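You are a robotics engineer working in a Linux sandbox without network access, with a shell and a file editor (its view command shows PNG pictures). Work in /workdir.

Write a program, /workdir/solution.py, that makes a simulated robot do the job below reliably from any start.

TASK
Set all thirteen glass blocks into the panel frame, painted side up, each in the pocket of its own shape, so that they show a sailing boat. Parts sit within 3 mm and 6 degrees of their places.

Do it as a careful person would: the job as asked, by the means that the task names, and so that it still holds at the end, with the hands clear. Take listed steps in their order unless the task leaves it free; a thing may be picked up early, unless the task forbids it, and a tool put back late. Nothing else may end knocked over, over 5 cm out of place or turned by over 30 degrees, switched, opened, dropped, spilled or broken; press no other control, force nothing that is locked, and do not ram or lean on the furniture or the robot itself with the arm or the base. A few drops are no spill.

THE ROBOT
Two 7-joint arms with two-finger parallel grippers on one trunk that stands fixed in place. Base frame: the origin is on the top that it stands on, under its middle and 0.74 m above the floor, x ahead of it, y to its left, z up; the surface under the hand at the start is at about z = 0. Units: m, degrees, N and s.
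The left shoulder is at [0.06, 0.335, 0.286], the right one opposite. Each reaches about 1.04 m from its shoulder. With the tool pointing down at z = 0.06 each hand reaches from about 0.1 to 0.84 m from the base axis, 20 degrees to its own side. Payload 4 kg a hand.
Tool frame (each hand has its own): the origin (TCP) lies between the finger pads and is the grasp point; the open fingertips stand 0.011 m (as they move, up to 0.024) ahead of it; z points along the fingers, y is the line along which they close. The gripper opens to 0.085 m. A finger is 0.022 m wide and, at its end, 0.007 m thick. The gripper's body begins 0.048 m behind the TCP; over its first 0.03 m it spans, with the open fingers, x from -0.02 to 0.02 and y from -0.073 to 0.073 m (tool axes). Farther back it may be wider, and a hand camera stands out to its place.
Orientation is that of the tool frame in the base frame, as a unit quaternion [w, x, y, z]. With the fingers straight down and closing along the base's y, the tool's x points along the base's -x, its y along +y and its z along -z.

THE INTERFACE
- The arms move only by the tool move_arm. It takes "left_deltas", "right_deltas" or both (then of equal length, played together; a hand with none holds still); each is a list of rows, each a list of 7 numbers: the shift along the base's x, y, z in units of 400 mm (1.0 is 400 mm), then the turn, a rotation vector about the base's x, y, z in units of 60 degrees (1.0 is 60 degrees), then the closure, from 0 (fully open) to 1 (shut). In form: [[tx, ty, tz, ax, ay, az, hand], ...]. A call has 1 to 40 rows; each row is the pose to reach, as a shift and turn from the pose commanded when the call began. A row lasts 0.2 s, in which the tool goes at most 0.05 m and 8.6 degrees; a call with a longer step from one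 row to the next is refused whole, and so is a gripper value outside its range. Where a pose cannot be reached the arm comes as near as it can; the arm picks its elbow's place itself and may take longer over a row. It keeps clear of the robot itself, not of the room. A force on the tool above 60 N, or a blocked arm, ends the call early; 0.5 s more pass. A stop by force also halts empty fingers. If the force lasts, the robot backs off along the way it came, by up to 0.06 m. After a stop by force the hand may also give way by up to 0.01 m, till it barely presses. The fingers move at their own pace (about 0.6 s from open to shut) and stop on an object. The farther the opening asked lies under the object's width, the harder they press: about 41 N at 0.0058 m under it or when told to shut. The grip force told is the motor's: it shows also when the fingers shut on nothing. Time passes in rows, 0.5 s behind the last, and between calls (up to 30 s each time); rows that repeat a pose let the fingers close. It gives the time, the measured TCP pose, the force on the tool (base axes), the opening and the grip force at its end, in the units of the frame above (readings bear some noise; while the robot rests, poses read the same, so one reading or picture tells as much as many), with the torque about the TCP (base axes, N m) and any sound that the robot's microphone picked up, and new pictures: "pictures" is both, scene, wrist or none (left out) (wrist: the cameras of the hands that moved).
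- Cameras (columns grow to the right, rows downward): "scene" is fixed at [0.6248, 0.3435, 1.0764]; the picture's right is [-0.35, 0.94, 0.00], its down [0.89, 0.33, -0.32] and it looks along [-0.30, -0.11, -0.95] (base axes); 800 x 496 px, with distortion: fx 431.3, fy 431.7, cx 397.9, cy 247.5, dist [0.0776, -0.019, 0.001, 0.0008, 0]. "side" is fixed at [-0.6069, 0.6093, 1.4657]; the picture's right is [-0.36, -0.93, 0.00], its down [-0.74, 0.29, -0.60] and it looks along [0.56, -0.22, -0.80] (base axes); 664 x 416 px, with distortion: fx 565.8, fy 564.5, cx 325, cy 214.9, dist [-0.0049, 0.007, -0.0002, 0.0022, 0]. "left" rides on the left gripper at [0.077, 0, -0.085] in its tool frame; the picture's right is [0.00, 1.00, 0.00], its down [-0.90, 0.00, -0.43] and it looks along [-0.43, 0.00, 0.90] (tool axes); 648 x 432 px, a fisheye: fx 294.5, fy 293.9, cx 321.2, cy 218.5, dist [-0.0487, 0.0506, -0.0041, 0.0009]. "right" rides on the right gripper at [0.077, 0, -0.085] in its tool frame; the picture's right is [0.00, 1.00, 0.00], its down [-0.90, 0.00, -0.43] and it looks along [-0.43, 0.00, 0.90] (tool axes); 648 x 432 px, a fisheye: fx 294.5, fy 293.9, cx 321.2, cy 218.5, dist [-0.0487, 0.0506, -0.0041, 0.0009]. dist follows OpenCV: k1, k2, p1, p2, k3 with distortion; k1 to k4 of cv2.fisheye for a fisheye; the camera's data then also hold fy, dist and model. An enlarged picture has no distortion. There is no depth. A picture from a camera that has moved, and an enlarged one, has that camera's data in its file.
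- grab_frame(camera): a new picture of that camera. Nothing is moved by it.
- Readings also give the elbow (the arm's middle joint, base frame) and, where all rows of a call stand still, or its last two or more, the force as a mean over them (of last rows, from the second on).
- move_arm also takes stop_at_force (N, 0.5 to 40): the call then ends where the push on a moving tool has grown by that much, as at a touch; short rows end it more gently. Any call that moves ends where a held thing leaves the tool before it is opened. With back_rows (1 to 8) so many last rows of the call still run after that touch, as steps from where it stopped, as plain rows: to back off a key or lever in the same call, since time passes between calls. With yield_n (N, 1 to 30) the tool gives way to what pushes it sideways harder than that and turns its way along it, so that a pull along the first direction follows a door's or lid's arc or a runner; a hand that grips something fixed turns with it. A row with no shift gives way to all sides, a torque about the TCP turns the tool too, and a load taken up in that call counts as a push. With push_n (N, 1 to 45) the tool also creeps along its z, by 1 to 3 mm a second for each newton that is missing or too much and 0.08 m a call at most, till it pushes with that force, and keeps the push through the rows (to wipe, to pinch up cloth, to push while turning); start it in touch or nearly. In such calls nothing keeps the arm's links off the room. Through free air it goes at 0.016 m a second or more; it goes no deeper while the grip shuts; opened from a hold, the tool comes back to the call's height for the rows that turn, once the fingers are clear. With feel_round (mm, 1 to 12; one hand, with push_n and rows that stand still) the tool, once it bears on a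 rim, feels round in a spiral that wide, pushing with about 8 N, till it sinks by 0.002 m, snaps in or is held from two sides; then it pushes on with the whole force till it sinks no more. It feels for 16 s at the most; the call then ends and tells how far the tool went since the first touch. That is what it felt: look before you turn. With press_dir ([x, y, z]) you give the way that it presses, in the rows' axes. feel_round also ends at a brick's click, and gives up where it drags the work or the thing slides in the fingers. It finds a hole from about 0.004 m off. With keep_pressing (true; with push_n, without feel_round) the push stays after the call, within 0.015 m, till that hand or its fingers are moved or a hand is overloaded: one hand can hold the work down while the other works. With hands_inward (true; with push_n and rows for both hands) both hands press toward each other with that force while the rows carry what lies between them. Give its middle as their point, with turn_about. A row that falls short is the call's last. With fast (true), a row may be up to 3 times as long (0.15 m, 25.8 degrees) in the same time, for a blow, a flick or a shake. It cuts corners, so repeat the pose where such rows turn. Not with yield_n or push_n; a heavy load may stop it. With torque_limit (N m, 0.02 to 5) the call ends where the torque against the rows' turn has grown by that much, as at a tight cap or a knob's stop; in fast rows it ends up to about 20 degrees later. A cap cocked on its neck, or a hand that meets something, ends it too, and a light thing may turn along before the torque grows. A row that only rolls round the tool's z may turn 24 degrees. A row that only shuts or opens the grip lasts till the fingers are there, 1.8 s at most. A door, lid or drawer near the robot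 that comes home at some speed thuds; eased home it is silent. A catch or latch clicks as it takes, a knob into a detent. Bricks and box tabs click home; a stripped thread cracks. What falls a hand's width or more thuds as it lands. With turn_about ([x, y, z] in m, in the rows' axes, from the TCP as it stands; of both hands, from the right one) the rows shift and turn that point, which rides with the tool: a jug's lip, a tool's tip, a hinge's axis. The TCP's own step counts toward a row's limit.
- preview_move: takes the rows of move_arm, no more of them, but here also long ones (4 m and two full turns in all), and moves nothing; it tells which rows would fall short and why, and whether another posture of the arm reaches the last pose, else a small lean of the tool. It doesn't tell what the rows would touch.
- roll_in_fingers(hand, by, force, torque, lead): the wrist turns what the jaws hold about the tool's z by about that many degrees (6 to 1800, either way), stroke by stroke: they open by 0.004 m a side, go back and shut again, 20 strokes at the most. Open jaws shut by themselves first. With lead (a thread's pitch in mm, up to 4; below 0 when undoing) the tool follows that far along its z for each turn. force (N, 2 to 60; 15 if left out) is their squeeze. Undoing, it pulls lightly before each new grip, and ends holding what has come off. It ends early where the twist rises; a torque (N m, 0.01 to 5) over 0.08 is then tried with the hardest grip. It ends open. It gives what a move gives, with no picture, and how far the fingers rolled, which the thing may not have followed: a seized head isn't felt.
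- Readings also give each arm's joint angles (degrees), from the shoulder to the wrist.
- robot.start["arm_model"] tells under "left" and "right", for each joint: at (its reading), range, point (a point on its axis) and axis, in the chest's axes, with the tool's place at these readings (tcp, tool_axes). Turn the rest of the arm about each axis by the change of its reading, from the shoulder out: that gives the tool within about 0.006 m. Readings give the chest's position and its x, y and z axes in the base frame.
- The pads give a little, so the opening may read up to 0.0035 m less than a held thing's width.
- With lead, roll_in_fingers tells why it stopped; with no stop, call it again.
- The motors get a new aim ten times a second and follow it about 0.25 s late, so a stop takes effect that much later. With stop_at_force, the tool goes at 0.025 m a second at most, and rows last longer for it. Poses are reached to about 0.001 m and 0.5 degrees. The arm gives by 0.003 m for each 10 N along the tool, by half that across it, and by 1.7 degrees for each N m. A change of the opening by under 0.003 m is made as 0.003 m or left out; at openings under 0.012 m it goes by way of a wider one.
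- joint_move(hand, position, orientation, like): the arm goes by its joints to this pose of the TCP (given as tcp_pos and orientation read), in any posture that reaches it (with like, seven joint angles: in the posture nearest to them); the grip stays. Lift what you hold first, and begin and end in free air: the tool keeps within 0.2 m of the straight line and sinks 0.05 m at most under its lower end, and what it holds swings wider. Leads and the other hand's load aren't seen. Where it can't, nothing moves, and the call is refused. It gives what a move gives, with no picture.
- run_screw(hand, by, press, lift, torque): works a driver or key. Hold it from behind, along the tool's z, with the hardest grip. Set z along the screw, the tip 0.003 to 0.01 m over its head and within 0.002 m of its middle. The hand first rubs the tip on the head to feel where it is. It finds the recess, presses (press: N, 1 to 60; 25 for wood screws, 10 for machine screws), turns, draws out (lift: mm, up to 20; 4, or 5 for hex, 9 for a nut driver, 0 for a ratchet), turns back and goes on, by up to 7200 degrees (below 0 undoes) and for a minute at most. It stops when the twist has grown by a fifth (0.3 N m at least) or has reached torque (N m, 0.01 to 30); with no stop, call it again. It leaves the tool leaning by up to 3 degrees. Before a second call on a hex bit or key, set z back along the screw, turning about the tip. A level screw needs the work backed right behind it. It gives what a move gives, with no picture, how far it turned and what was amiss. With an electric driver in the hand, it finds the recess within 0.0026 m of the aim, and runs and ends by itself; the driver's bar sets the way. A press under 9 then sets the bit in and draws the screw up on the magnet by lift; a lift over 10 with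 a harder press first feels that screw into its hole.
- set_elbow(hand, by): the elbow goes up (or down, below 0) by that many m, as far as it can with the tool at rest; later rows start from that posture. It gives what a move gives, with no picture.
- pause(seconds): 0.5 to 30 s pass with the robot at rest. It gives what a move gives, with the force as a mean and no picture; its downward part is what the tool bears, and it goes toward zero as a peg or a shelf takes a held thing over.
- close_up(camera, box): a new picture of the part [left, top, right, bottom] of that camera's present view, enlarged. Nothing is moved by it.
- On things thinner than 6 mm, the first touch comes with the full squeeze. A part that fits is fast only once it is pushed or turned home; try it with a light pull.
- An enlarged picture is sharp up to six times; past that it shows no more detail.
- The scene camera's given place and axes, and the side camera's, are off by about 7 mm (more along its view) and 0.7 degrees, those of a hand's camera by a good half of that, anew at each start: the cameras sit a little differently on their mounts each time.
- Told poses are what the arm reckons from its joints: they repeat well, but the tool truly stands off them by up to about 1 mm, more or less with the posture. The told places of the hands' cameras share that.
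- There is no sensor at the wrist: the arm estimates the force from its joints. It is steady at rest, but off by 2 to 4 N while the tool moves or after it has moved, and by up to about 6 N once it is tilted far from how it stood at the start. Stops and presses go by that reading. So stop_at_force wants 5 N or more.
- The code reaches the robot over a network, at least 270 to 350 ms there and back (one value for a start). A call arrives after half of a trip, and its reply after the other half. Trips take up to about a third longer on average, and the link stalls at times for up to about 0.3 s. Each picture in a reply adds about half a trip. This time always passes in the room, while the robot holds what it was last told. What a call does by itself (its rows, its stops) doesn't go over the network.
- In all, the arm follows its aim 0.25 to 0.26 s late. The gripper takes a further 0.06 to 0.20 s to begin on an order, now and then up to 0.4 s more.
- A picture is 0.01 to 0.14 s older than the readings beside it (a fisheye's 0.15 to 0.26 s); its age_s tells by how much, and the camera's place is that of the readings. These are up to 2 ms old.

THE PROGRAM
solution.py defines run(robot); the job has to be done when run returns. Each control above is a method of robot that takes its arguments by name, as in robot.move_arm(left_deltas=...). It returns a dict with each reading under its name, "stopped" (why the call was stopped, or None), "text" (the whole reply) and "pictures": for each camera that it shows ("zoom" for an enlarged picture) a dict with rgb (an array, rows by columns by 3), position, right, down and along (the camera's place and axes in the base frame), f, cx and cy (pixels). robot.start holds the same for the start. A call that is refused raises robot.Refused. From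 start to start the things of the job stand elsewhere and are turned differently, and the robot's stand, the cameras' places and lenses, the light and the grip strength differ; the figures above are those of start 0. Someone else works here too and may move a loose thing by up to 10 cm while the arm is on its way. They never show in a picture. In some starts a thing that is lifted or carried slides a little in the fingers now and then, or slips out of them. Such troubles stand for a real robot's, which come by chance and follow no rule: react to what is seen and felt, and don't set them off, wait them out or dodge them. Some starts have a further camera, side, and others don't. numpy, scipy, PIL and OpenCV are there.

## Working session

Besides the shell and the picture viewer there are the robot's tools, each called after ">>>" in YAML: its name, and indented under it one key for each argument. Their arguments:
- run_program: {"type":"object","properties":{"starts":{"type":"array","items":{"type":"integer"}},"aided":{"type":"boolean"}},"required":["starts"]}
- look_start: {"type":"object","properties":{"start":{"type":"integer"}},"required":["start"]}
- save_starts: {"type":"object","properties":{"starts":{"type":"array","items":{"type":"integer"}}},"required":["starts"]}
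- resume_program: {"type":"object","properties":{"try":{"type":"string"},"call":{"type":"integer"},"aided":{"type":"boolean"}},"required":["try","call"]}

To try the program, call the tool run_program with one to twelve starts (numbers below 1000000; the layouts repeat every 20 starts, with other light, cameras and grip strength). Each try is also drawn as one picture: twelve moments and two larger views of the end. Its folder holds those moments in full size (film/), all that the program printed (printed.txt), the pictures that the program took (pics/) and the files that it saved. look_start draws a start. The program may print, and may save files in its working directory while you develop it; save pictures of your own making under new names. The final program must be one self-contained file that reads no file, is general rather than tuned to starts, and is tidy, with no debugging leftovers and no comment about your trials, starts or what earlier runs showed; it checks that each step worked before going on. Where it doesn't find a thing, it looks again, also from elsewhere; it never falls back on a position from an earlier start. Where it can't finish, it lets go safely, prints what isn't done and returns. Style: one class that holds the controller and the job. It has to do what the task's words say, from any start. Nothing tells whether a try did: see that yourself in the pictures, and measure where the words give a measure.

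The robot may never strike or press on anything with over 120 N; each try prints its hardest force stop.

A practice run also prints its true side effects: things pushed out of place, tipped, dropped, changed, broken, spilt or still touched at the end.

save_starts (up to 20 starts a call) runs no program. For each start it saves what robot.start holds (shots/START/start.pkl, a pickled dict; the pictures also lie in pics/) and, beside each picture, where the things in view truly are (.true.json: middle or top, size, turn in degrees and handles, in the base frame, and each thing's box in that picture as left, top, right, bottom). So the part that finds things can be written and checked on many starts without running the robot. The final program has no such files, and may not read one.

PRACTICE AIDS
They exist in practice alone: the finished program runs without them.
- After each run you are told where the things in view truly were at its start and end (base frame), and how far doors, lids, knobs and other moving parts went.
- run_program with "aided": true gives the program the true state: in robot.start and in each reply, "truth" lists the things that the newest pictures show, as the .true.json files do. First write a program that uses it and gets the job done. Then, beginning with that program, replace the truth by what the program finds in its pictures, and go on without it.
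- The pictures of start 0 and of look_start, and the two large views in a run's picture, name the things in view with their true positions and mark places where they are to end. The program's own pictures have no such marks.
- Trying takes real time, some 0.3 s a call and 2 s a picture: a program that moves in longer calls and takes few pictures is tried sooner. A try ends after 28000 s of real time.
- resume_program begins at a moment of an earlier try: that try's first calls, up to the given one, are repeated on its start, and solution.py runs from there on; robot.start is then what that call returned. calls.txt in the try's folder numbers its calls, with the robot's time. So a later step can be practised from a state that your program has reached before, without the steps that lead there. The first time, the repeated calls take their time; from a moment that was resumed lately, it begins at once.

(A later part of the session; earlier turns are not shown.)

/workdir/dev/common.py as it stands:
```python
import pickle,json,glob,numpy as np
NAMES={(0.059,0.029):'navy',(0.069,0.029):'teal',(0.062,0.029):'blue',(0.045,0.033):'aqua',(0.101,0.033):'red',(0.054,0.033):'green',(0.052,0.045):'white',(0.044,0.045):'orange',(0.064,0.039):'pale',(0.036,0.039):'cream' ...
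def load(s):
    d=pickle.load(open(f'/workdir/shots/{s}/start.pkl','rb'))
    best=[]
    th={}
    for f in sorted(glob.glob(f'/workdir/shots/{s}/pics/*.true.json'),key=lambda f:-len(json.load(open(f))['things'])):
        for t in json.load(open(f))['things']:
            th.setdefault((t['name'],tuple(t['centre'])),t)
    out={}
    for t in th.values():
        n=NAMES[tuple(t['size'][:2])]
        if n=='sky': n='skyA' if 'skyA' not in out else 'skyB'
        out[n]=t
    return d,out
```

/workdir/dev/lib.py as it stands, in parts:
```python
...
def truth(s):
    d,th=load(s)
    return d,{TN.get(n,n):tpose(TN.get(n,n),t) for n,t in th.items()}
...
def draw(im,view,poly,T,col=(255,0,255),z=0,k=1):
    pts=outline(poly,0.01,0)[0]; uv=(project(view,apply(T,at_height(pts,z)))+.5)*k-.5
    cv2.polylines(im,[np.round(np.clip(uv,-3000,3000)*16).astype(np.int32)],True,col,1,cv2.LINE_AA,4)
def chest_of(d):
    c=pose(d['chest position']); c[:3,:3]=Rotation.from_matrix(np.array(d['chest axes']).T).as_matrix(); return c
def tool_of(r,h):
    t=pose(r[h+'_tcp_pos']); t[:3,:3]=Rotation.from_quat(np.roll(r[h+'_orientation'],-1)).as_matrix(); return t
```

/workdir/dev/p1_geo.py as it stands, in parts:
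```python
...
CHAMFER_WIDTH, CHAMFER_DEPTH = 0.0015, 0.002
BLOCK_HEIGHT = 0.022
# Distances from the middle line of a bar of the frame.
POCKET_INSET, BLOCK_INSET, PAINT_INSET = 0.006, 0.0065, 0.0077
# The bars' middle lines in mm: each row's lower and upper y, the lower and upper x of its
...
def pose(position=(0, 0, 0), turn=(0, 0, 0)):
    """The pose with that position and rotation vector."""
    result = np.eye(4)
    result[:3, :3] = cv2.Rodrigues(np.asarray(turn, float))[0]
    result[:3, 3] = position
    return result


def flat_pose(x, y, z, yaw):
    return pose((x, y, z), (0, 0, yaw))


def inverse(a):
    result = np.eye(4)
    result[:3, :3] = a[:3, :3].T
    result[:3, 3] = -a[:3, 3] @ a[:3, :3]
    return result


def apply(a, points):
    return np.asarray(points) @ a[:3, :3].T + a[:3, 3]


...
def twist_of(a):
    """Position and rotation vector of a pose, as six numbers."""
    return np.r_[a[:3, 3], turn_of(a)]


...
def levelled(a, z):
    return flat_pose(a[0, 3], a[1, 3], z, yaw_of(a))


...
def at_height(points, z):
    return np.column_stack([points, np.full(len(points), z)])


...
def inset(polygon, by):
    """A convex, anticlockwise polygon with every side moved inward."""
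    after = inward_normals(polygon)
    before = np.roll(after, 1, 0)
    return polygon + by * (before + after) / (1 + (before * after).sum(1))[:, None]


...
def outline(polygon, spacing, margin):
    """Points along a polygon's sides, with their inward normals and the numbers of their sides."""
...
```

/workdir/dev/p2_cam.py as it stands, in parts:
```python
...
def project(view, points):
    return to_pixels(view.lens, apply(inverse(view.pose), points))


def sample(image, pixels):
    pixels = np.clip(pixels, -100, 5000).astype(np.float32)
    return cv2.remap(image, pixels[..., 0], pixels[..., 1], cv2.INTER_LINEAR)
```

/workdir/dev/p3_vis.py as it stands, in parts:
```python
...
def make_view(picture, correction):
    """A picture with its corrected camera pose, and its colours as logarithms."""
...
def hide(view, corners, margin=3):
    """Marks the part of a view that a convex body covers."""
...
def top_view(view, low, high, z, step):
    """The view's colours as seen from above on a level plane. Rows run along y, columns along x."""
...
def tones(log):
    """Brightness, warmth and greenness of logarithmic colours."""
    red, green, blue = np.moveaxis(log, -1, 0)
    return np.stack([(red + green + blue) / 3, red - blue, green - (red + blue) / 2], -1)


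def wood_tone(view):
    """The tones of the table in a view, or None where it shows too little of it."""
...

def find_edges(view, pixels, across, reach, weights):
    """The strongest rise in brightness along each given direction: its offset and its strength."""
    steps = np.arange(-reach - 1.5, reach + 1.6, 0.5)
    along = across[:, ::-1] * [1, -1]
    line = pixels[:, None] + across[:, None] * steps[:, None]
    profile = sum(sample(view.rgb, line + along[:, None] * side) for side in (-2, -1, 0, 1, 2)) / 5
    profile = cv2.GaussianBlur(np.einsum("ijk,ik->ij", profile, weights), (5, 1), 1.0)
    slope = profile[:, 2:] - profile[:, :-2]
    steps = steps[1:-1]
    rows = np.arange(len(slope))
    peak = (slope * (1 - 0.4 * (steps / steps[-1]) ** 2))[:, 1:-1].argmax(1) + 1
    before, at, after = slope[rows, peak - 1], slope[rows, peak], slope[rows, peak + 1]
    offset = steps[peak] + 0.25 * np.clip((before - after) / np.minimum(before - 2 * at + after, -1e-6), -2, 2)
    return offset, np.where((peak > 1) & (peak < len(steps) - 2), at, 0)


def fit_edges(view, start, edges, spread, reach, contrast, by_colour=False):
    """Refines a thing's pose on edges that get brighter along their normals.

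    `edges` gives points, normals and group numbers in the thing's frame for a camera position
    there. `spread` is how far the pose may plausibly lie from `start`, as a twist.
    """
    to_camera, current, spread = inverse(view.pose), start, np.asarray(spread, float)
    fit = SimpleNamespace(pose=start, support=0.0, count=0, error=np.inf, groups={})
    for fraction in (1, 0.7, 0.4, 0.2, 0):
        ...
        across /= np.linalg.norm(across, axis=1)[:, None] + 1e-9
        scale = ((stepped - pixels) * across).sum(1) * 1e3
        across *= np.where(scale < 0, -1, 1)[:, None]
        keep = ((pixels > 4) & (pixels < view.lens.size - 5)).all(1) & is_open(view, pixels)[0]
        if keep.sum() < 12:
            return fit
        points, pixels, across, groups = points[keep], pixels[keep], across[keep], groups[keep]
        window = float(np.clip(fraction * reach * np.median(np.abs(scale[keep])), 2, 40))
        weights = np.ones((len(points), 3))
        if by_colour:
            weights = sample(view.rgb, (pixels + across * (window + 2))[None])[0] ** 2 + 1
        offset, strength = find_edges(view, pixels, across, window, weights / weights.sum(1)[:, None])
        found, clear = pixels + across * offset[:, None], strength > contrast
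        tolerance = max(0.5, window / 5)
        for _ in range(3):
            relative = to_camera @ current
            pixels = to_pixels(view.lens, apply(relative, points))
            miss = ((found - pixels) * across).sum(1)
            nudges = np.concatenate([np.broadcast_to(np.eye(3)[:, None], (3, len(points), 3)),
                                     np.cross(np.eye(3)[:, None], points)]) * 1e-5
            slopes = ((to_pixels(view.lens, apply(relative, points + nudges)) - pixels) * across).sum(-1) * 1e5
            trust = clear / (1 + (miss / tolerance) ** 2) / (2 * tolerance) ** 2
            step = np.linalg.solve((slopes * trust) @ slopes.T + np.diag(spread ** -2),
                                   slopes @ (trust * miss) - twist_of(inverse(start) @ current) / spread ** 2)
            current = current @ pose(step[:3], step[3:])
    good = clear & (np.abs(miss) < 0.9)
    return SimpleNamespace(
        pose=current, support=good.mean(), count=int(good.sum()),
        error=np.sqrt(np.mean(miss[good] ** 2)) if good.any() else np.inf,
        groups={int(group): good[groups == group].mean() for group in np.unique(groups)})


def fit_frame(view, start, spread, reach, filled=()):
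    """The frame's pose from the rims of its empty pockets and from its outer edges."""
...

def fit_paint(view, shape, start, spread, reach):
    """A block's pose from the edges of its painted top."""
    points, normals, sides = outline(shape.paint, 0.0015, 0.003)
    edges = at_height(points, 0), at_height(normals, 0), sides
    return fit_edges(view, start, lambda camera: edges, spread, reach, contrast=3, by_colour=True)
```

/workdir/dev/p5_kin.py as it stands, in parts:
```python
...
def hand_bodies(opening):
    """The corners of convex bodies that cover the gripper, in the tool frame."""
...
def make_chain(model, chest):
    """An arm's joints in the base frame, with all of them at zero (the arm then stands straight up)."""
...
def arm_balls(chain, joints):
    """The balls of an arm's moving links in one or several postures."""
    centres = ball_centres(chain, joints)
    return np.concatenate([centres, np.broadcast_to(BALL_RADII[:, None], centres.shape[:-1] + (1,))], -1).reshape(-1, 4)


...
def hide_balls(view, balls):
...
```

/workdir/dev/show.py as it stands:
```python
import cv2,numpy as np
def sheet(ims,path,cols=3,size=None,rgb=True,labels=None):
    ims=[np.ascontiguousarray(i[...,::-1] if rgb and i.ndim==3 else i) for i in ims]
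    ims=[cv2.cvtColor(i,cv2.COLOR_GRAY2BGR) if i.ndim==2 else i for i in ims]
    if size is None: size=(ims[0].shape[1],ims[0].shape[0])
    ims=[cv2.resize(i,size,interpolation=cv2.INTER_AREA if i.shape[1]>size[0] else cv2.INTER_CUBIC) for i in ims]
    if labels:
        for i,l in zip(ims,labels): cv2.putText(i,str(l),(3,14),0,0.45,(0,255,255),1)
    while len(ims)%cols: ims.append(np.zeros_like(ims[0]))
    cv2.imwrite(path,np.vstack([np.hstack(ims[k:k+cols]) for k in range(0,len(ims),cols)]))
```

```bash
cd /workdir/dev; cat > t_paint.py <<'E'
from lib import *
from scipy.optimize import least_squares
L=pickle.load(open(glob.glob('/workdir/runs/004*/log.pkl')[0],'rb'))
d,T=truth(17)
obs=[]
for r in L:
    if r['tag'].startswith('frame'):
        v=make_view(r['pictures']['zoom'],np.eye(4))
        for b in hand_bodies(.085): hide(v,apply(tool_of(r['state'],'right'),b))
        f=fit_frame(v,T['frame'],[.01]*3+[.02]*3,.008)
        obs.append((v.told,inverse(v.told)@f.pose)); print(r['tag'],round(f.support,2),f.count,round(f.error,2))
def solve(obs):
    def res(x):
        C=pose(x[:3],x[3:6]); F=T['frame']@flat_pose(x[6],x[7],0,x[8])
        return np.r_[np.concatenate([twist_of(inverse(F)@t@C@m)/([3e-4]*3+[2e-3]*3) for t,m in obs]),x/([3e-3]*3+[.01]*3+[.01,.01,.03])]
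    s=least_squares(res,np.zeros(9),x_scale=[1e-3]*9); return s.x,res(s.x)[:-9].reshape(-1,6)
x,r=solve(obs); print(x*1000); print(r*([.3]*3+[.115]*3))
for sub in ([0,1,2],[3,4,5],[6,7,8]): print(solve([obs[i] for i in sub])[0]*1000)
C=pose(x[:3],x[3:6]); ims=[]
for r in L:
    if r['tag'] in SHAPES and 'zoom' in r.get('pictures',{}):
        v=make_view(r['pictures']['zoom'],C); s=SHAPES[r['tag']]
        for b in hand_bodies(.085): hide(v,apply(tool_of(r['state'],'right'),b))
        f=fit_paint(v,s,T[s.name],[.004,.004,.01,.1,.1,.1],.003)
        e=twist_of(inverse(T[s.name])@f.pose)
        print(s.name,'dist %.3f'%np.linalg.norm(v.pose[:3,3]-f.pose[:3,3]),e[:3]*1000,np.degrees(e[3:]),round(f.support,2),round(f.error,2),{k:round(g,2) for k,g in f.groups.items()})
        im=v.rgb.astype(np.uint8).copy(); draw(im,v,s.paint,f.pose); ims.append(im)
sheet(ims,'/tmp/a.png',cols=4,size=(480,480))
E
python3 t_paint.py
```

```text
frame0 0.89 600 0.2
frame1 0.92 617 0.17
frame2 0.86 602 0.21
frame3 0.89 602 0.18
frame4 0.95 658 0.27
frame5 0.9 615 0.23
frame6 0.84 565 0.19
frame7 0.87 581 0.21
frame8 0.91 633 0.29
[-1.456 -0.516 -2.67   8.158  4.244 -1.985 -0.37   0.852  1.235]
[[-0.145  0.209 -0.09   0.029  0.04   0.009]
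 [-0.063 -0.082  0.123  0.045  0.058 -0.   ]
 [ 0.003 -0.179 -0.051  0.036 -0.055  0.006]
 [ 0.022 -0.225 -0.01   0.087 -0.051 -0.005]
 [-0.016  0.296 -0.229  0.117 -0.083 -0.035]
 [-0.098 -0.044  0.056  0.084 -0.011  0.001]
 [ 0.321 -0.088 -0.119  0.064  0.023  0.029]
 [-0.007  0.1    0.139  0.07   0.02  -0.011]
 [-0.017  0.014 -0.046  0.081  0.091  0.007]]
[-1.502 -0.494 -2.658  8.492  3.267  0.171 -0.184  0.847 -0.975]
[-1.982 -0.398 -2.677  7.013  5.242 -0.915 -0.837  1.009  0.109]
[-0.95  -0.189 -2.611  8.716  3.344 -3.131 -0.44   1.076  2.402]
blue dist 0.199 [-0.513  0.108 -7.321] [13.45  -0.105 -0.093] 0.8 0.22 {0: np.float64(1.0), 1: np.float64(0.5), 2: np.float64(1.0), 3: np.float64(0.32)}
blue dist 0.198 [-1.857  2.973 -5.155] [-2.636  0.404  0.129] 1.0 0.07 {0: np.float64(1.0), 1: np.float64(1.0), 2: np.float64(1.0), 3: np.float64(1.0)}
blue dist 0.200 [-4.267  0.737 -8.495] [-3.852  5.953  0.974] 0.89 0.25 {0: np.float64(0.65), 1: np.float64(1.0), 2: np.float64(1.0), 3: np.float64(1.0)}
white dist 0.210 [ 2.08   3.105 -8.042] [0.568 0.404 0.415] 1.0 0.06 {0: np.float64(1.0), 1: np.float64(1.0), 2: np.float64(1.0), 3: np.float64(1.0)}
white dist 0.202 [ 4.385  2.361 -6.104] [0.085 0.204 0.341] 1.0 0.05 {0: np.float64(1.0), 1: np.float64(1.0), 2: np.float64(1.0), 3: np.float64(1.0)}
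white dist 0.200 [ 0.986  4.575 -6.856] [ 0.423 -0.056  0.287] 1.0 0.11 {0: np.float64(1.0), 1: np.float64(1.0), 2: np.float64(1.0), 3: np.float64(1.0)}
navy dist 0.199 [-0.194 -1.475 -7.503] [11.87   0.463 -0.042] 0.81 0.25 {0: np.float64(1.0), 1: np.float64(0.42), 2: np.float64(1.0), 3: np.float64(0.5)}
navy dist 0.203 [-4.471 -3.257 -8.465] [ 1.64   2.223 -0.522] 1.0 0.2 {0: np.float64(1.0), 1: np.float64(1.0), 2: np.float64(1.0), 3: np.float64(1.0)}
navy dist 0.196 [ 0.447 -1.974 -3.285] [-3.877 -0.676  0.605] 0.94 0.23 {0: np.float64(1.0), 1: np.float64(0.68), 2: np.float64(1.0), 3: np.float64(1.0)}
yellow dist 0.197 [-0.838 -0.549 -5.411] [10.981  0.155  0.329] 0.77 0.17 {0: np.float64(1.0), 1: np.float64(0.25), 2: np.float64(1.0), 3: np.float64(0.25)}
yellow dist 0.200 [-4.697 -0.306 -7.157] [-0.222  2.596  0.432] 0.95 0.41 {0: np.float64(0.89), 1: np.float64(1.0), 2: np.float64(0.96), 3: np.float64(1.0)}
yellow dist 0.197 [-1.227 -2.397 -3.546] [2.278 0.687 0.001] 0.99 0.21 {0: np.float64(1.0), 1: np.float64(1.0), 2: np.float64(1.0), 3: np.float64(0.96)}
```

View /tmp/a.png

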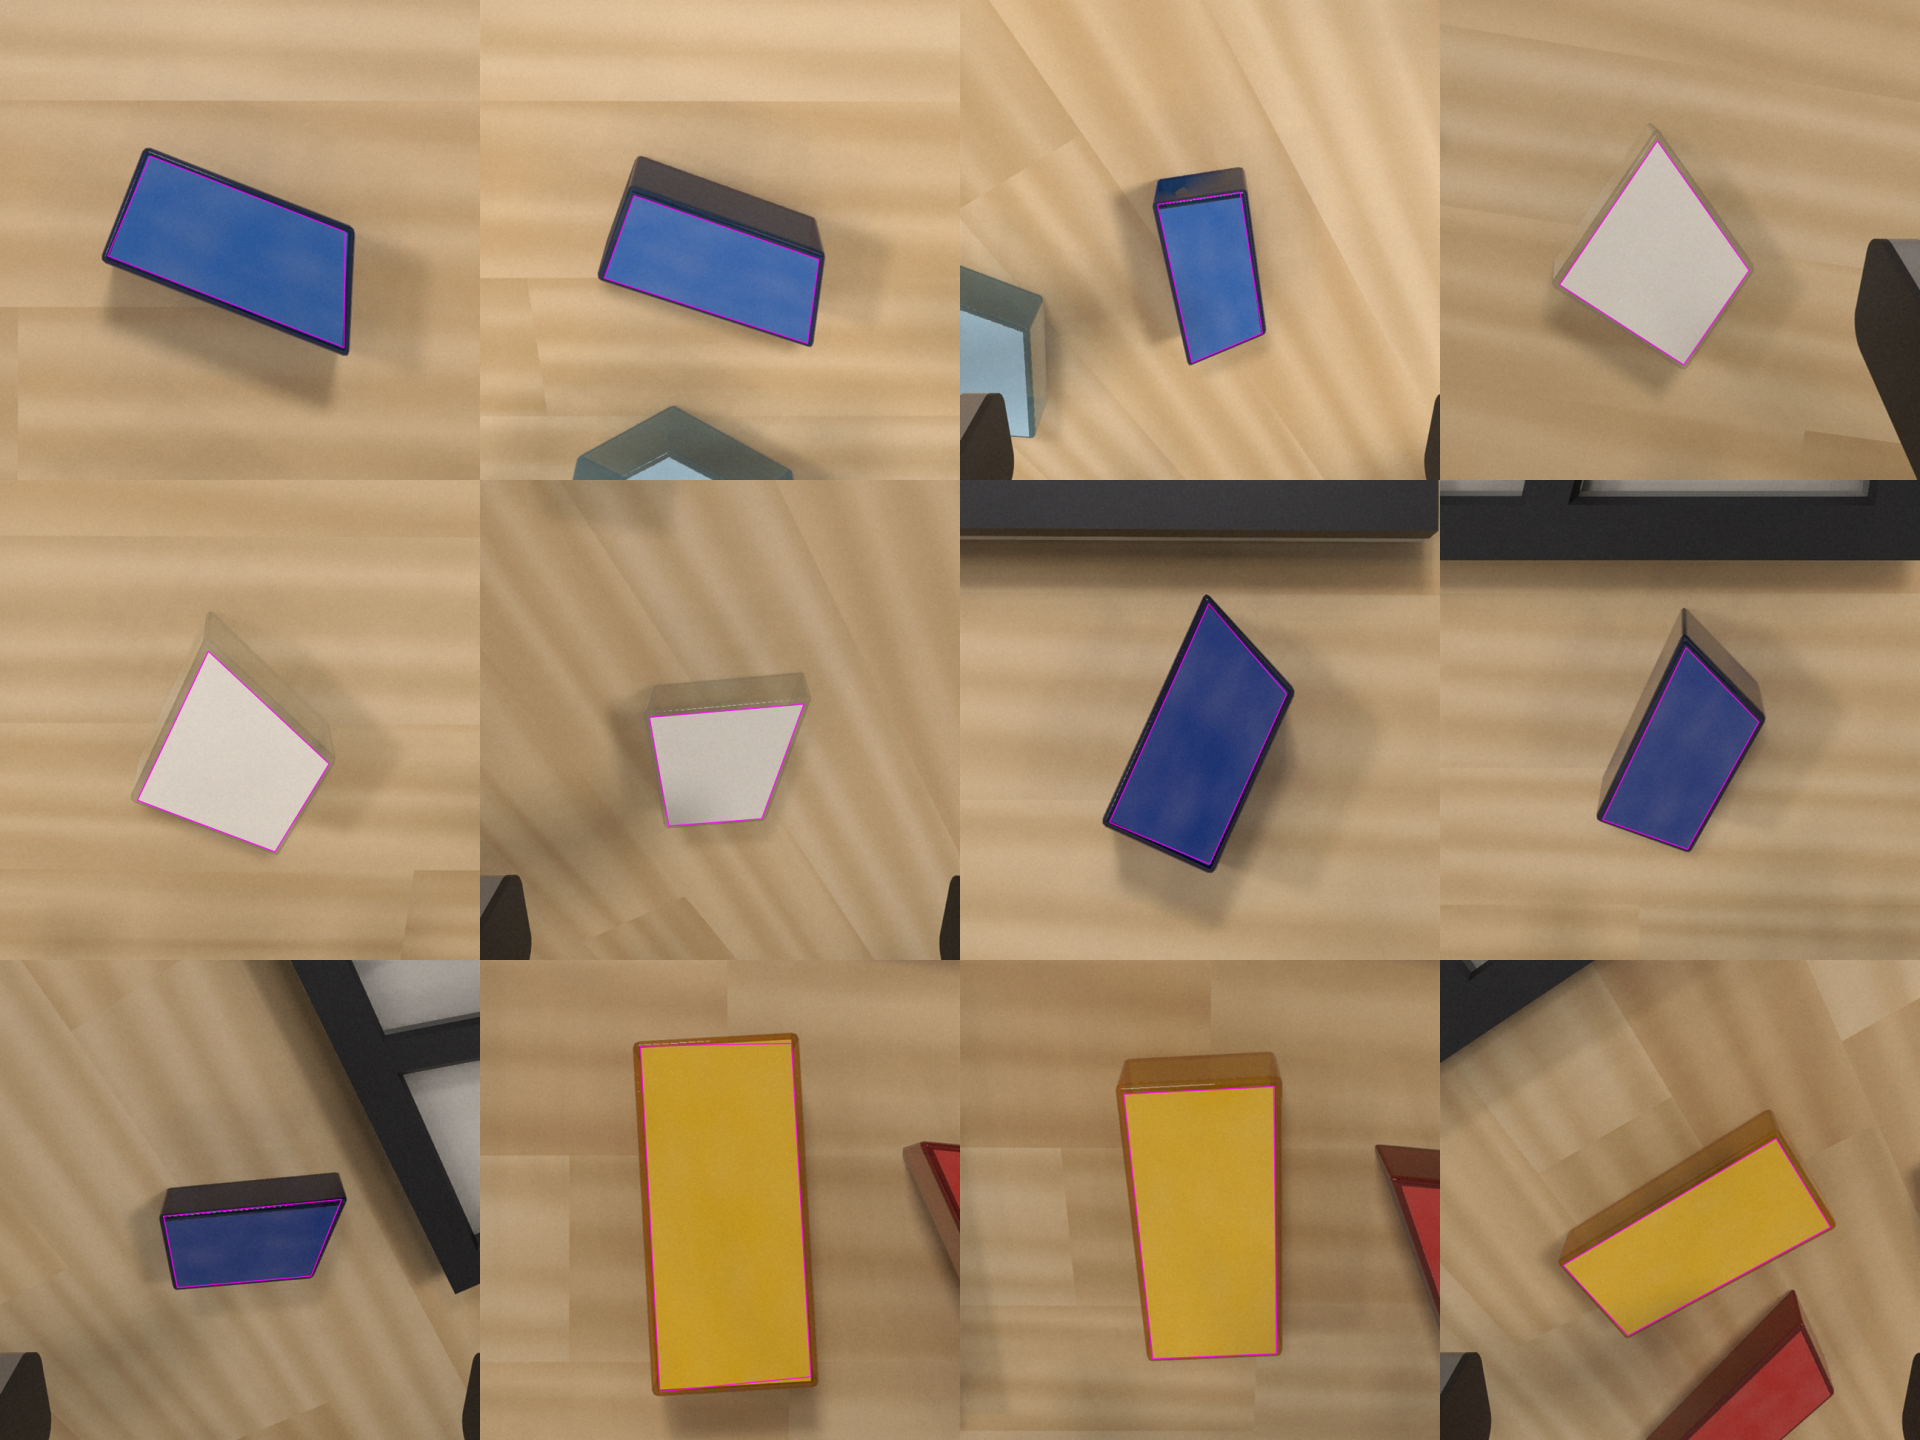

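```bash
cd /workdir/dev; python3 - <<'E'
import re
s=open('p3_vis.py').read()
a=s.index('def find_edges'); b=s.index('def fit_edges')
s=s[:a]+'''def find_edges(view, pixels, across, reach, by_colour):
    """The sharpest step to a brighter or an even colour along each direction: its offset and its strength."""
    steps = np.arange(-reach - 1.5, reach + 1.6, 0.5)
    along = across[:, ::-1] * [1, -1]
    line = pixels[:, None] + across[:, None] * steps[:, None]
    colours = sum(sample(view.rgb, line + along[:, None] * side) for side in (-2, -1, 0, 1, 2)) / 5
    profile = colours.mean(2)
    if by_colour:
        inner = colours[:, -3:].mean(1, keepdims=True)
        profile = -np.linalg.norm(colours - inner, axis=2)
        if reach > 2.5:
            # Whatever lies beyond the first clear change of colour does not count.
            profile = np.maximum(profile, -0.2 * (inner.max(2) + 20))
            profile = np.minimum.accumulate(profile[:, ::-1], axis=1)[:, ::-1]
    profile = cv2.GaussianBlur(np.ascontiguousarray(profile), (5, 1), 1.0)
    slope = profile[:, 2:] - profile[:, :-2]
    steps = steps[1:-1]
    rows = np.arange(len(slope))
    peak = (slope * (1 - 0.4 * (steps / steps[-1]) ** 2))[:, 1:-1].argmax(1) + 1
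    before, at, after = slope[rows, peak - 1], slope[rows, peak], slope[rows, peak + 1]
    offset = steps[peak] + 0.25 * np.clip((before - after) / np.minimum(before - 2 * at + after, -1e-6), -2, 2)
    return offset, np.where((peak > 1) & (peak < len(steps) - 2), at, 0)


'''+s[b:]
s=s.replace('''        weights = np.ones((len(points), 3))
        if by_colour:
            weights = sample(view.rgb, (pixels + across * (window + 2))[None])[0] ** 2 + 1
        offset, strength = find_edges(view, pixels, across, window, weights / weights.sum(1)[:, None])
''','''        offset, strength = find_edges(view, pixels, across, window, by_colour)
''').replace('contrast=3, by_colour','contrast=5, by_colour')
open('p3_vis.py','w').write(s)
E
cat >> t_paint.py <<'E'
print('edge offsets from the body outline, mm')
for zz in (0.022,):
  for r in L:
    if r['tag'] in SHAPES and 'zoom' in r.get('pictures',{}):
        v=make_view(r['pictures']['zoom'],C); s=SHAPES[r['tag']]
        f=fit_paint(v,s,T[s.name],[.004,.004,.0001,.001,.001,.1],.003)
        P=levelled(f.pose,zz); pts,nr,sd=outline(inset(s.body,.002),.001,.004)
        px=project(v,apply(P,at_height(pts,0))); p2=project(v,apply(P,at_height(pts+nr*1e-3,0))); k=np.linalg.norm(p2-px,axis=1); ac=(p2-px)/k[:,None]
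        o,st=find_edges(v,px,ac,8,True); o2,st=find_edges(v,px+ac*o[:,None],ac,2,True); o=(o+o2)/k+2
        m=np.array([np.median(o[sd==i]) for i in range(4)]); print(s.name,m,'pairs',(m[0]+m[2])/2,(m[1]+m[3])/2,(f.pose[:2,3]-T[s.name][:2,3])*1000)
E
python3 t_paint.py | tail -25
```

```text
blue dist 0.200 [-0.507  0.118 -7.738] [12.833  0.046 -0.112] 0.81 0.24 {0: np.float64(1.0), 1: np.float64(0.5), 2: np.float64(1.0), 3: np.float64(0.37)}
blue dist 0.198 [-1.839  2.931 -5.084] [-2.596  0.397  0.127] 1.0 0.08 {0: np.float64(1.0), 1: np.float64(1.0), 2: np.float64(1.0), 3: np.float64(1.0)}
blue dist 0.202 [-6.048  0.828 -9.64 ] [-1.684  3.156  0.353] 1.0 0.21 {0: np.float64(1.0), 1: np.float64(1.0), 2: np.float64(1.0), 3: np.float64(1.0)}
white dist 0.210 [ 2.071  3.093 -8.001] [0.563 0.385 0.412] 1.0 0.07 {0: np.float64(1.0), 1: np.float64(1.0), 2: np.float64(1.0), 3: np.float64(1.0)}
white dist 0.202 [ 4.365  2.352 -6.066] [0.077 0.202 0.337] 1.0 0.06 {0: np.float64(1.0), 1: np.float64(1.0), 2: np.float64(1.0), 3: np.float64(1.0)}
white dist 0.200 [ 0.98   4.534 -6.783] [ 0.433 -0.053  0.292] 1.0 0.11 {0: np.float64(1.0), 1: np.float64(1.0), 2: np.float64(1.0), 3: np.float64(1.0)}
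navy dist 0.200 [-0.189 -1.471 -7.966] [11.161  0.505 -0.037] 0.8 0.22 {0: np.float64(1.0), 1: np.float64(0.47), 2: np.float64(1.0), 3: np.float64(0.39)}
navy dist 0.203 [-4.367 -3.203 -8.298] [ 1.591  2.208 -0.534] 1.0 0.19 {0: np.float64(1.0), 1: np.float64(1.0), 2: np.float64(1.0), 3: np.float64(1.0)}
navy dist 0.199 [ 0.091 -4.285 -5.305] [2.154 0.113 0.041] 1.0 0.21 {0: np.float64(1.0), 1: np.float64(1.0), 2: np.float64(1.0), 3: np.float64(1.0)}
yellow dist 0.198 [-0.854 -0.538 -5.579] [10.532  0.128  0.332] 0.77 0.17 {0: np.float64(1.0), 1: np.float64(0.25), 2: np.float64(1.0), 3: np.float64(0.25)}
yellow dist 0.200 [-4.705 -0.303 -7.187] [-0.207  2.66   0.421] 0.97 0.44 {0: np.float64(0.96), 1: np.float64(1.0), 2: np.float64(0.94), 3: np.float64(1.0)}
yellow dist 0.197 [-1.198 -2.351 -3.458] [ 2.222  0.696 -0.002] 1.0 0.22 {0: np.float64(1.0), 1: np.float64(1.0), 2: np.float64(1.0), 3: np.float64(1.0)}
edge offsets from the body outline, mm
blue [2.912 3.139 1.155 1.233] pairs 2.0333741283414843 2.185856471208363 [-0.725 -0.248]
blue [2.56  3.001 1.309 1.221] pairs 1.9341991052707472 2.1111179796262327 [-0.593  0.   ]
blue [1.87  2.784 1.943 1.316] pairs 1.9065567290330088 2.049914339657231 [-0.018 -0.159]
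white [2.771 1.2   1.215 2.523] pairs 1.9929452790314837 1.8619399116853856 [-0.15   0.192]
white [3.296 1.168 0.665 2.14 ] pairs 1.9805976534876661 1.654042720744012 [-0.099 -0.551]
white [2.598 1.097 1.266 2.621] pairs 1.9317345353913908 1.859289787796138 [-0.439  0.064]
navy [1.114 1.062 2.913 2.625] pairs 2.013599645184758 1.8438403138655126 [ 0.701 -0.008]
navy [1.193 1.244 2.688 2.234] pairs 1.9406047829582624 1.739320578570517 [0.351 0.201]
navy [1.175 1.12  2.653 2.548] pairs 1.9137746713458075 1.8336463931194893 [0.253 0.269]
yellow [1.161 2.807 2.923 1.254] pairs 2.042216489401982 2.030381701009809 [ 0.115 -0.686]
yellow [1.151 1.251 2.826 2.425] pairs 1.9887363006609964 1.8379185294640437 [ 1.47  -0.284]
yellow [1.263 2.488 2.625 1.232] pairs 1.9436727793948383 1.860025194579141 [-0.389 -0.153]
```

```bash
cd /workdir/dev; sed -i 's/0.006, 0.0065, 0.0077/0.006, 0.0065, 0.0085/' p1_geo.py; python3 - <<'E'
s=open('p3_vis.py').read()
a=s.index('def fit_paint')
s=s[:a]+'''def fit_paint(view, shape, start, spread, reach):
    """A block's pose from the edges of its paint."""
    points, normals, sides = outline(shape.paint, 0.0015, 0.002)

    def edges(camera):
        facing = ((camera[:2] - points) * normals).sum(1) < 0
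        return np.column_stack([points, -PAINT_THICKNESS * facing]), at_height(normals, 0), sides

    return fit_edges(view, start, edges, spread, reach, contrast=5, by_colour=True)
'''
open('p3_vis.py','w').write(s)
s=open('p1_geo.py').read()
s=s.replace("BLOCK_HEIGHT = 0.022\n","BLOCK_HEIGHT, PAINT_THICKNESS = 0.022, 0.0003\n")
open('p1_geo.py','w').write(s)
s=open('p3_vis.py').read()
s=s.replace("groups={int(group): good[groups == group].mean()","groups={int(group): float(good[groups == group].mean())")
open('p3_vis.py','w').write(s)
E
python3 t_paint.py | tail -25
```

```text
blue dist 0.192 [-0.604  0.28  -0.291] [ 0.564  0.162 -0.102] 1.0 0.09 {0: 1.0, 1: 1.0, 2: 1.0, 3: 1.0}
blue dist 0.191 [-0.794  0.046  0.181] [-0.18   0.043 -0.095] 1.0 0.06 {0: 1.0, 1: 1.0, 2: 1.0, 3: 1.0}
blue dist 0.191 [-0.775 -0.011  0.099] [-0.004  0.09  -0.063] 1.0 0.05 {0: 1.0, 1: 1.0, 2: 1.0, 3: 1.0}
white dist 0.202 [ 0.66   0.996 -0.288] [0.102 0.006 0.339] 1.0 0.04 {0: 1.0, 1: 1.0, 2: 1.0, 3: 1.0}
white dist 0.195 [0.848 0.745 0.207] [0.07  0.09  0.326] 1.0 0.06 {0: 1.0, 1: 1.0, 2: 1.0, 3: 1.0}
white dist 0.192 [ 0.48   0.658 -0.073] [-0.027 -0.062  0.299] 1.0 0.1 {0: 1.0, 1: 1.0, 2: 1.0, 3: 1.0}
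navy dist 0.192 [ 0.01  -1.176  0.047] [0.126 0.217 0.001] 1.0 0.1 {0: 1.0, 1: 1.0, 2: 1.0, 3: 1.0}
navy dist 0.193 [ 0.274 -1.008  0.354] [-0.163  0.1   -0.   ] 1.0 0.1 {0: 1.0, 1: 1.0, 2: 1.0, 3: 1.0}
navy dist 0.193 [ 0.5   -1.008  0.259] [0.12  0.186 0.   ] 1.0 0.11 {0: 1.0, 1: 1.0, 2: 1.0, 3: 1.0}
yellow dist 0.192 [-0.836 -0.203 -0.239] [0.247 0.107 0.341] 1.0 0.13 {0: 1.0, 1: 1.0, 2: 1.0, 3: 1.0}
yellow dist 0.192 [-0.81  -0.476  0.117] [-0.028  0.194  0.343] 1.0 0.09 {0: 1.0, 1: 1.0, 2: 1.0, 3: 1.0}
yellow dist 0.192 [-0.089 -0.434  0.379] [0.247 0.176 0.265] 1.0 0.05 {0: 1.0, 1: 1.0, 2: 1.0, 3: 1.0}
edge offsets from the body outline, mm
blue [2.032 2.026 2.032 2.022] pairs 2.031936354560256 2.023992180054716 [0.492 0.473]
blue [1.882 1.958 1.993 1.97 ] pairs 1.9373280160274016 1.9642662109261482 [0.413 0.725]
blue [1.994 1.855 1.991 1.946] pairs 1.9925922372566056 1.9001823300289502 [0.287 0.763]
white [1.959 2.037 2.033 2.023] pairs 1.995986040770251 2.02997829907029 [0.953 0.584]
white [1.947 1.967 1.951 1.911] pairs 1.948914569961751 1.9390902752366945 [1.177 0.314]
white [1.856 2.009 2.021 2.011] pairs 1.938809444965106 2.009538575214602 [0.698 0.363]
navy [2.022 1.986 2.01  1.987] pairs 2.0156662719315595 1.986361560406052 [0.488 1.078]
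navy [1.942 1.885 1.932 1.881] pairs 1.9372874542443133 1.8829774122925147 [0.333 1.036]
navy [1.98  1.96  1.86  1.961] pairs 1.9196008665797994 1.9603199563516902 [0.043 1.239]
yellow [2.043 2.03  2.042 2.032] pairs 2.0422494371751982 2.030820091532507 [0.839 0.239]
yellow [1.991 1.875 1.988 1.802] pairs 1.9895412249386486 1.8382133197290895 [0.798 0.519]
yellow [1.958 1.928 1.923 1.791] pairs 1.9402837775541104 1.8594491670247089 [0.13  0.578]
```

```bash
cd /workdir/dev; cat > t_tab2.py <<'E'
from lib import *
C=pickle.load(open('corr.pkl','rb'))
for s in range(60):
    d,T=truth(s); ch={h:make_chain(d['arm_model'][h],chest_of(d)) for h in('left','right')}
    q={h:np.radians(d[h+'_joint angles']) for h in ch}; views=[]
    for c,p in d['pictures'].items():
        v=make_view(p,C.get((s,c),np.eye(4)))
        hide_balls(v,TRUNK_BALLS[TRUNK_BALLS[:,3]<0.1])
        for h in ch:
            hide_balls(v,ch[h].column)
            if h!=c: hide_balls(v,arm_balls(ch[h],q[h]))
            else:
                for b in hand_bodies(.085): hide(v,apply(tool_of(d,h),b))
        v.wood=wood_tone(v)
        if v.wood is not None: views.append(v)
    low, high, step = np.array([-0.5, -1.1]), np.array([1.3, 1.3]), 0.006
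    votes = 0
    for view in views:
        top = top_view(view, low, high, 0, step)
        colours = cv2.blur(tones(top.log) - view.wood, (3, 3))
        wood = (np.abs(colours[..., 1]) < 0.13) & (np.abs(colours[..., 2]) < 0.05) & (colours[..., 0] > -0.6)
        ray = top.grid - view.pose[:3, 3]
        distance = np.linalg.norm(ray, axis=-1)
        fineness = view.lens.focus[0] * view.pose[2, 3] / distance ** 2
        votes = votes + np.where(wood, 1, -1) * top.seen * fineness * (fineness > 110)
    wood = cv2.morphologyEx((votes > 0).astype(np.uint8), cv2.MORPH_OPEN, np.ones((9, 9), np.uint8))
    n,lab,st,cen=cv2.connectedComponentsWithStats(cv2.dilate(wood, np.ones((7, 7), np.uint8)))
    print(s,'side' in d['pictures'],[(round(st[i,4]*step**2,3),np.round(low+cen[i]*step,2).tolist()) for i in range(1,n)] if n>2 else '',end=' ' if n<=2 else '\n')
E
python3 t_tab2.py | sed 's/np.float64//g'
```

```text
0 True  1 True [((0.137), [0.07, -0.74]), ((1.109), [0.36, -0.0])]
2 True  3 True  4 True  5 True  6 True [((1.113), [0.35, -0.08]), ((0.024), [-0.06, -0.79])]
7 True  8 True  9 True  10 True  11 True [((1.057), [0.35, -0.01]), ((0.075), [0.09, -0.69]), ((0.012), [-0.0, -0.42])]
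12 True  13 True  14 True  15 True  16 True  17 True [((0.985), [0.38, -0.09]), ((0.028), [0.05, 0.59])]
18 True [((1.058), [0.37, 0.03]), ((0.047), [0.05, 0.73])]
19 True  20 True  21 True  22 True  23 True [((1.189), [0.35, -0.09]), ((0.043), [-0.04, 0.66])]
24 True  25 True  26 True  27 True  28 True  29 True  30 True  31 True  32 True  33 True  34 True  35 True  36 True  37 True  38 True  39 True  40 True  41 True  42 True  43 True  44 True [((1.121), [0.36, -0.07]), ((0.048), [-0.0, 0.69])]
45 True  46 True  47 True  48 True  49 True [((0.014), [-0.27, -0.5]), ((0.863), [0.45, 0.32]), ((0.042), [-0.01, 0.41])]
50 True  51 True [((1.049), [0.36, -0.07]), ((0.008), [-0.07, 0.59])]
52 True [((0.013), [-0.17, -0.7]), ((1.337), [0.27, 0.15])]
53 True  54 True  55 True  56 True [((1.068), [0.37, -0.11]), ((0.076), [0.0, -0.72])]
57 True  58 True  59 True  
```

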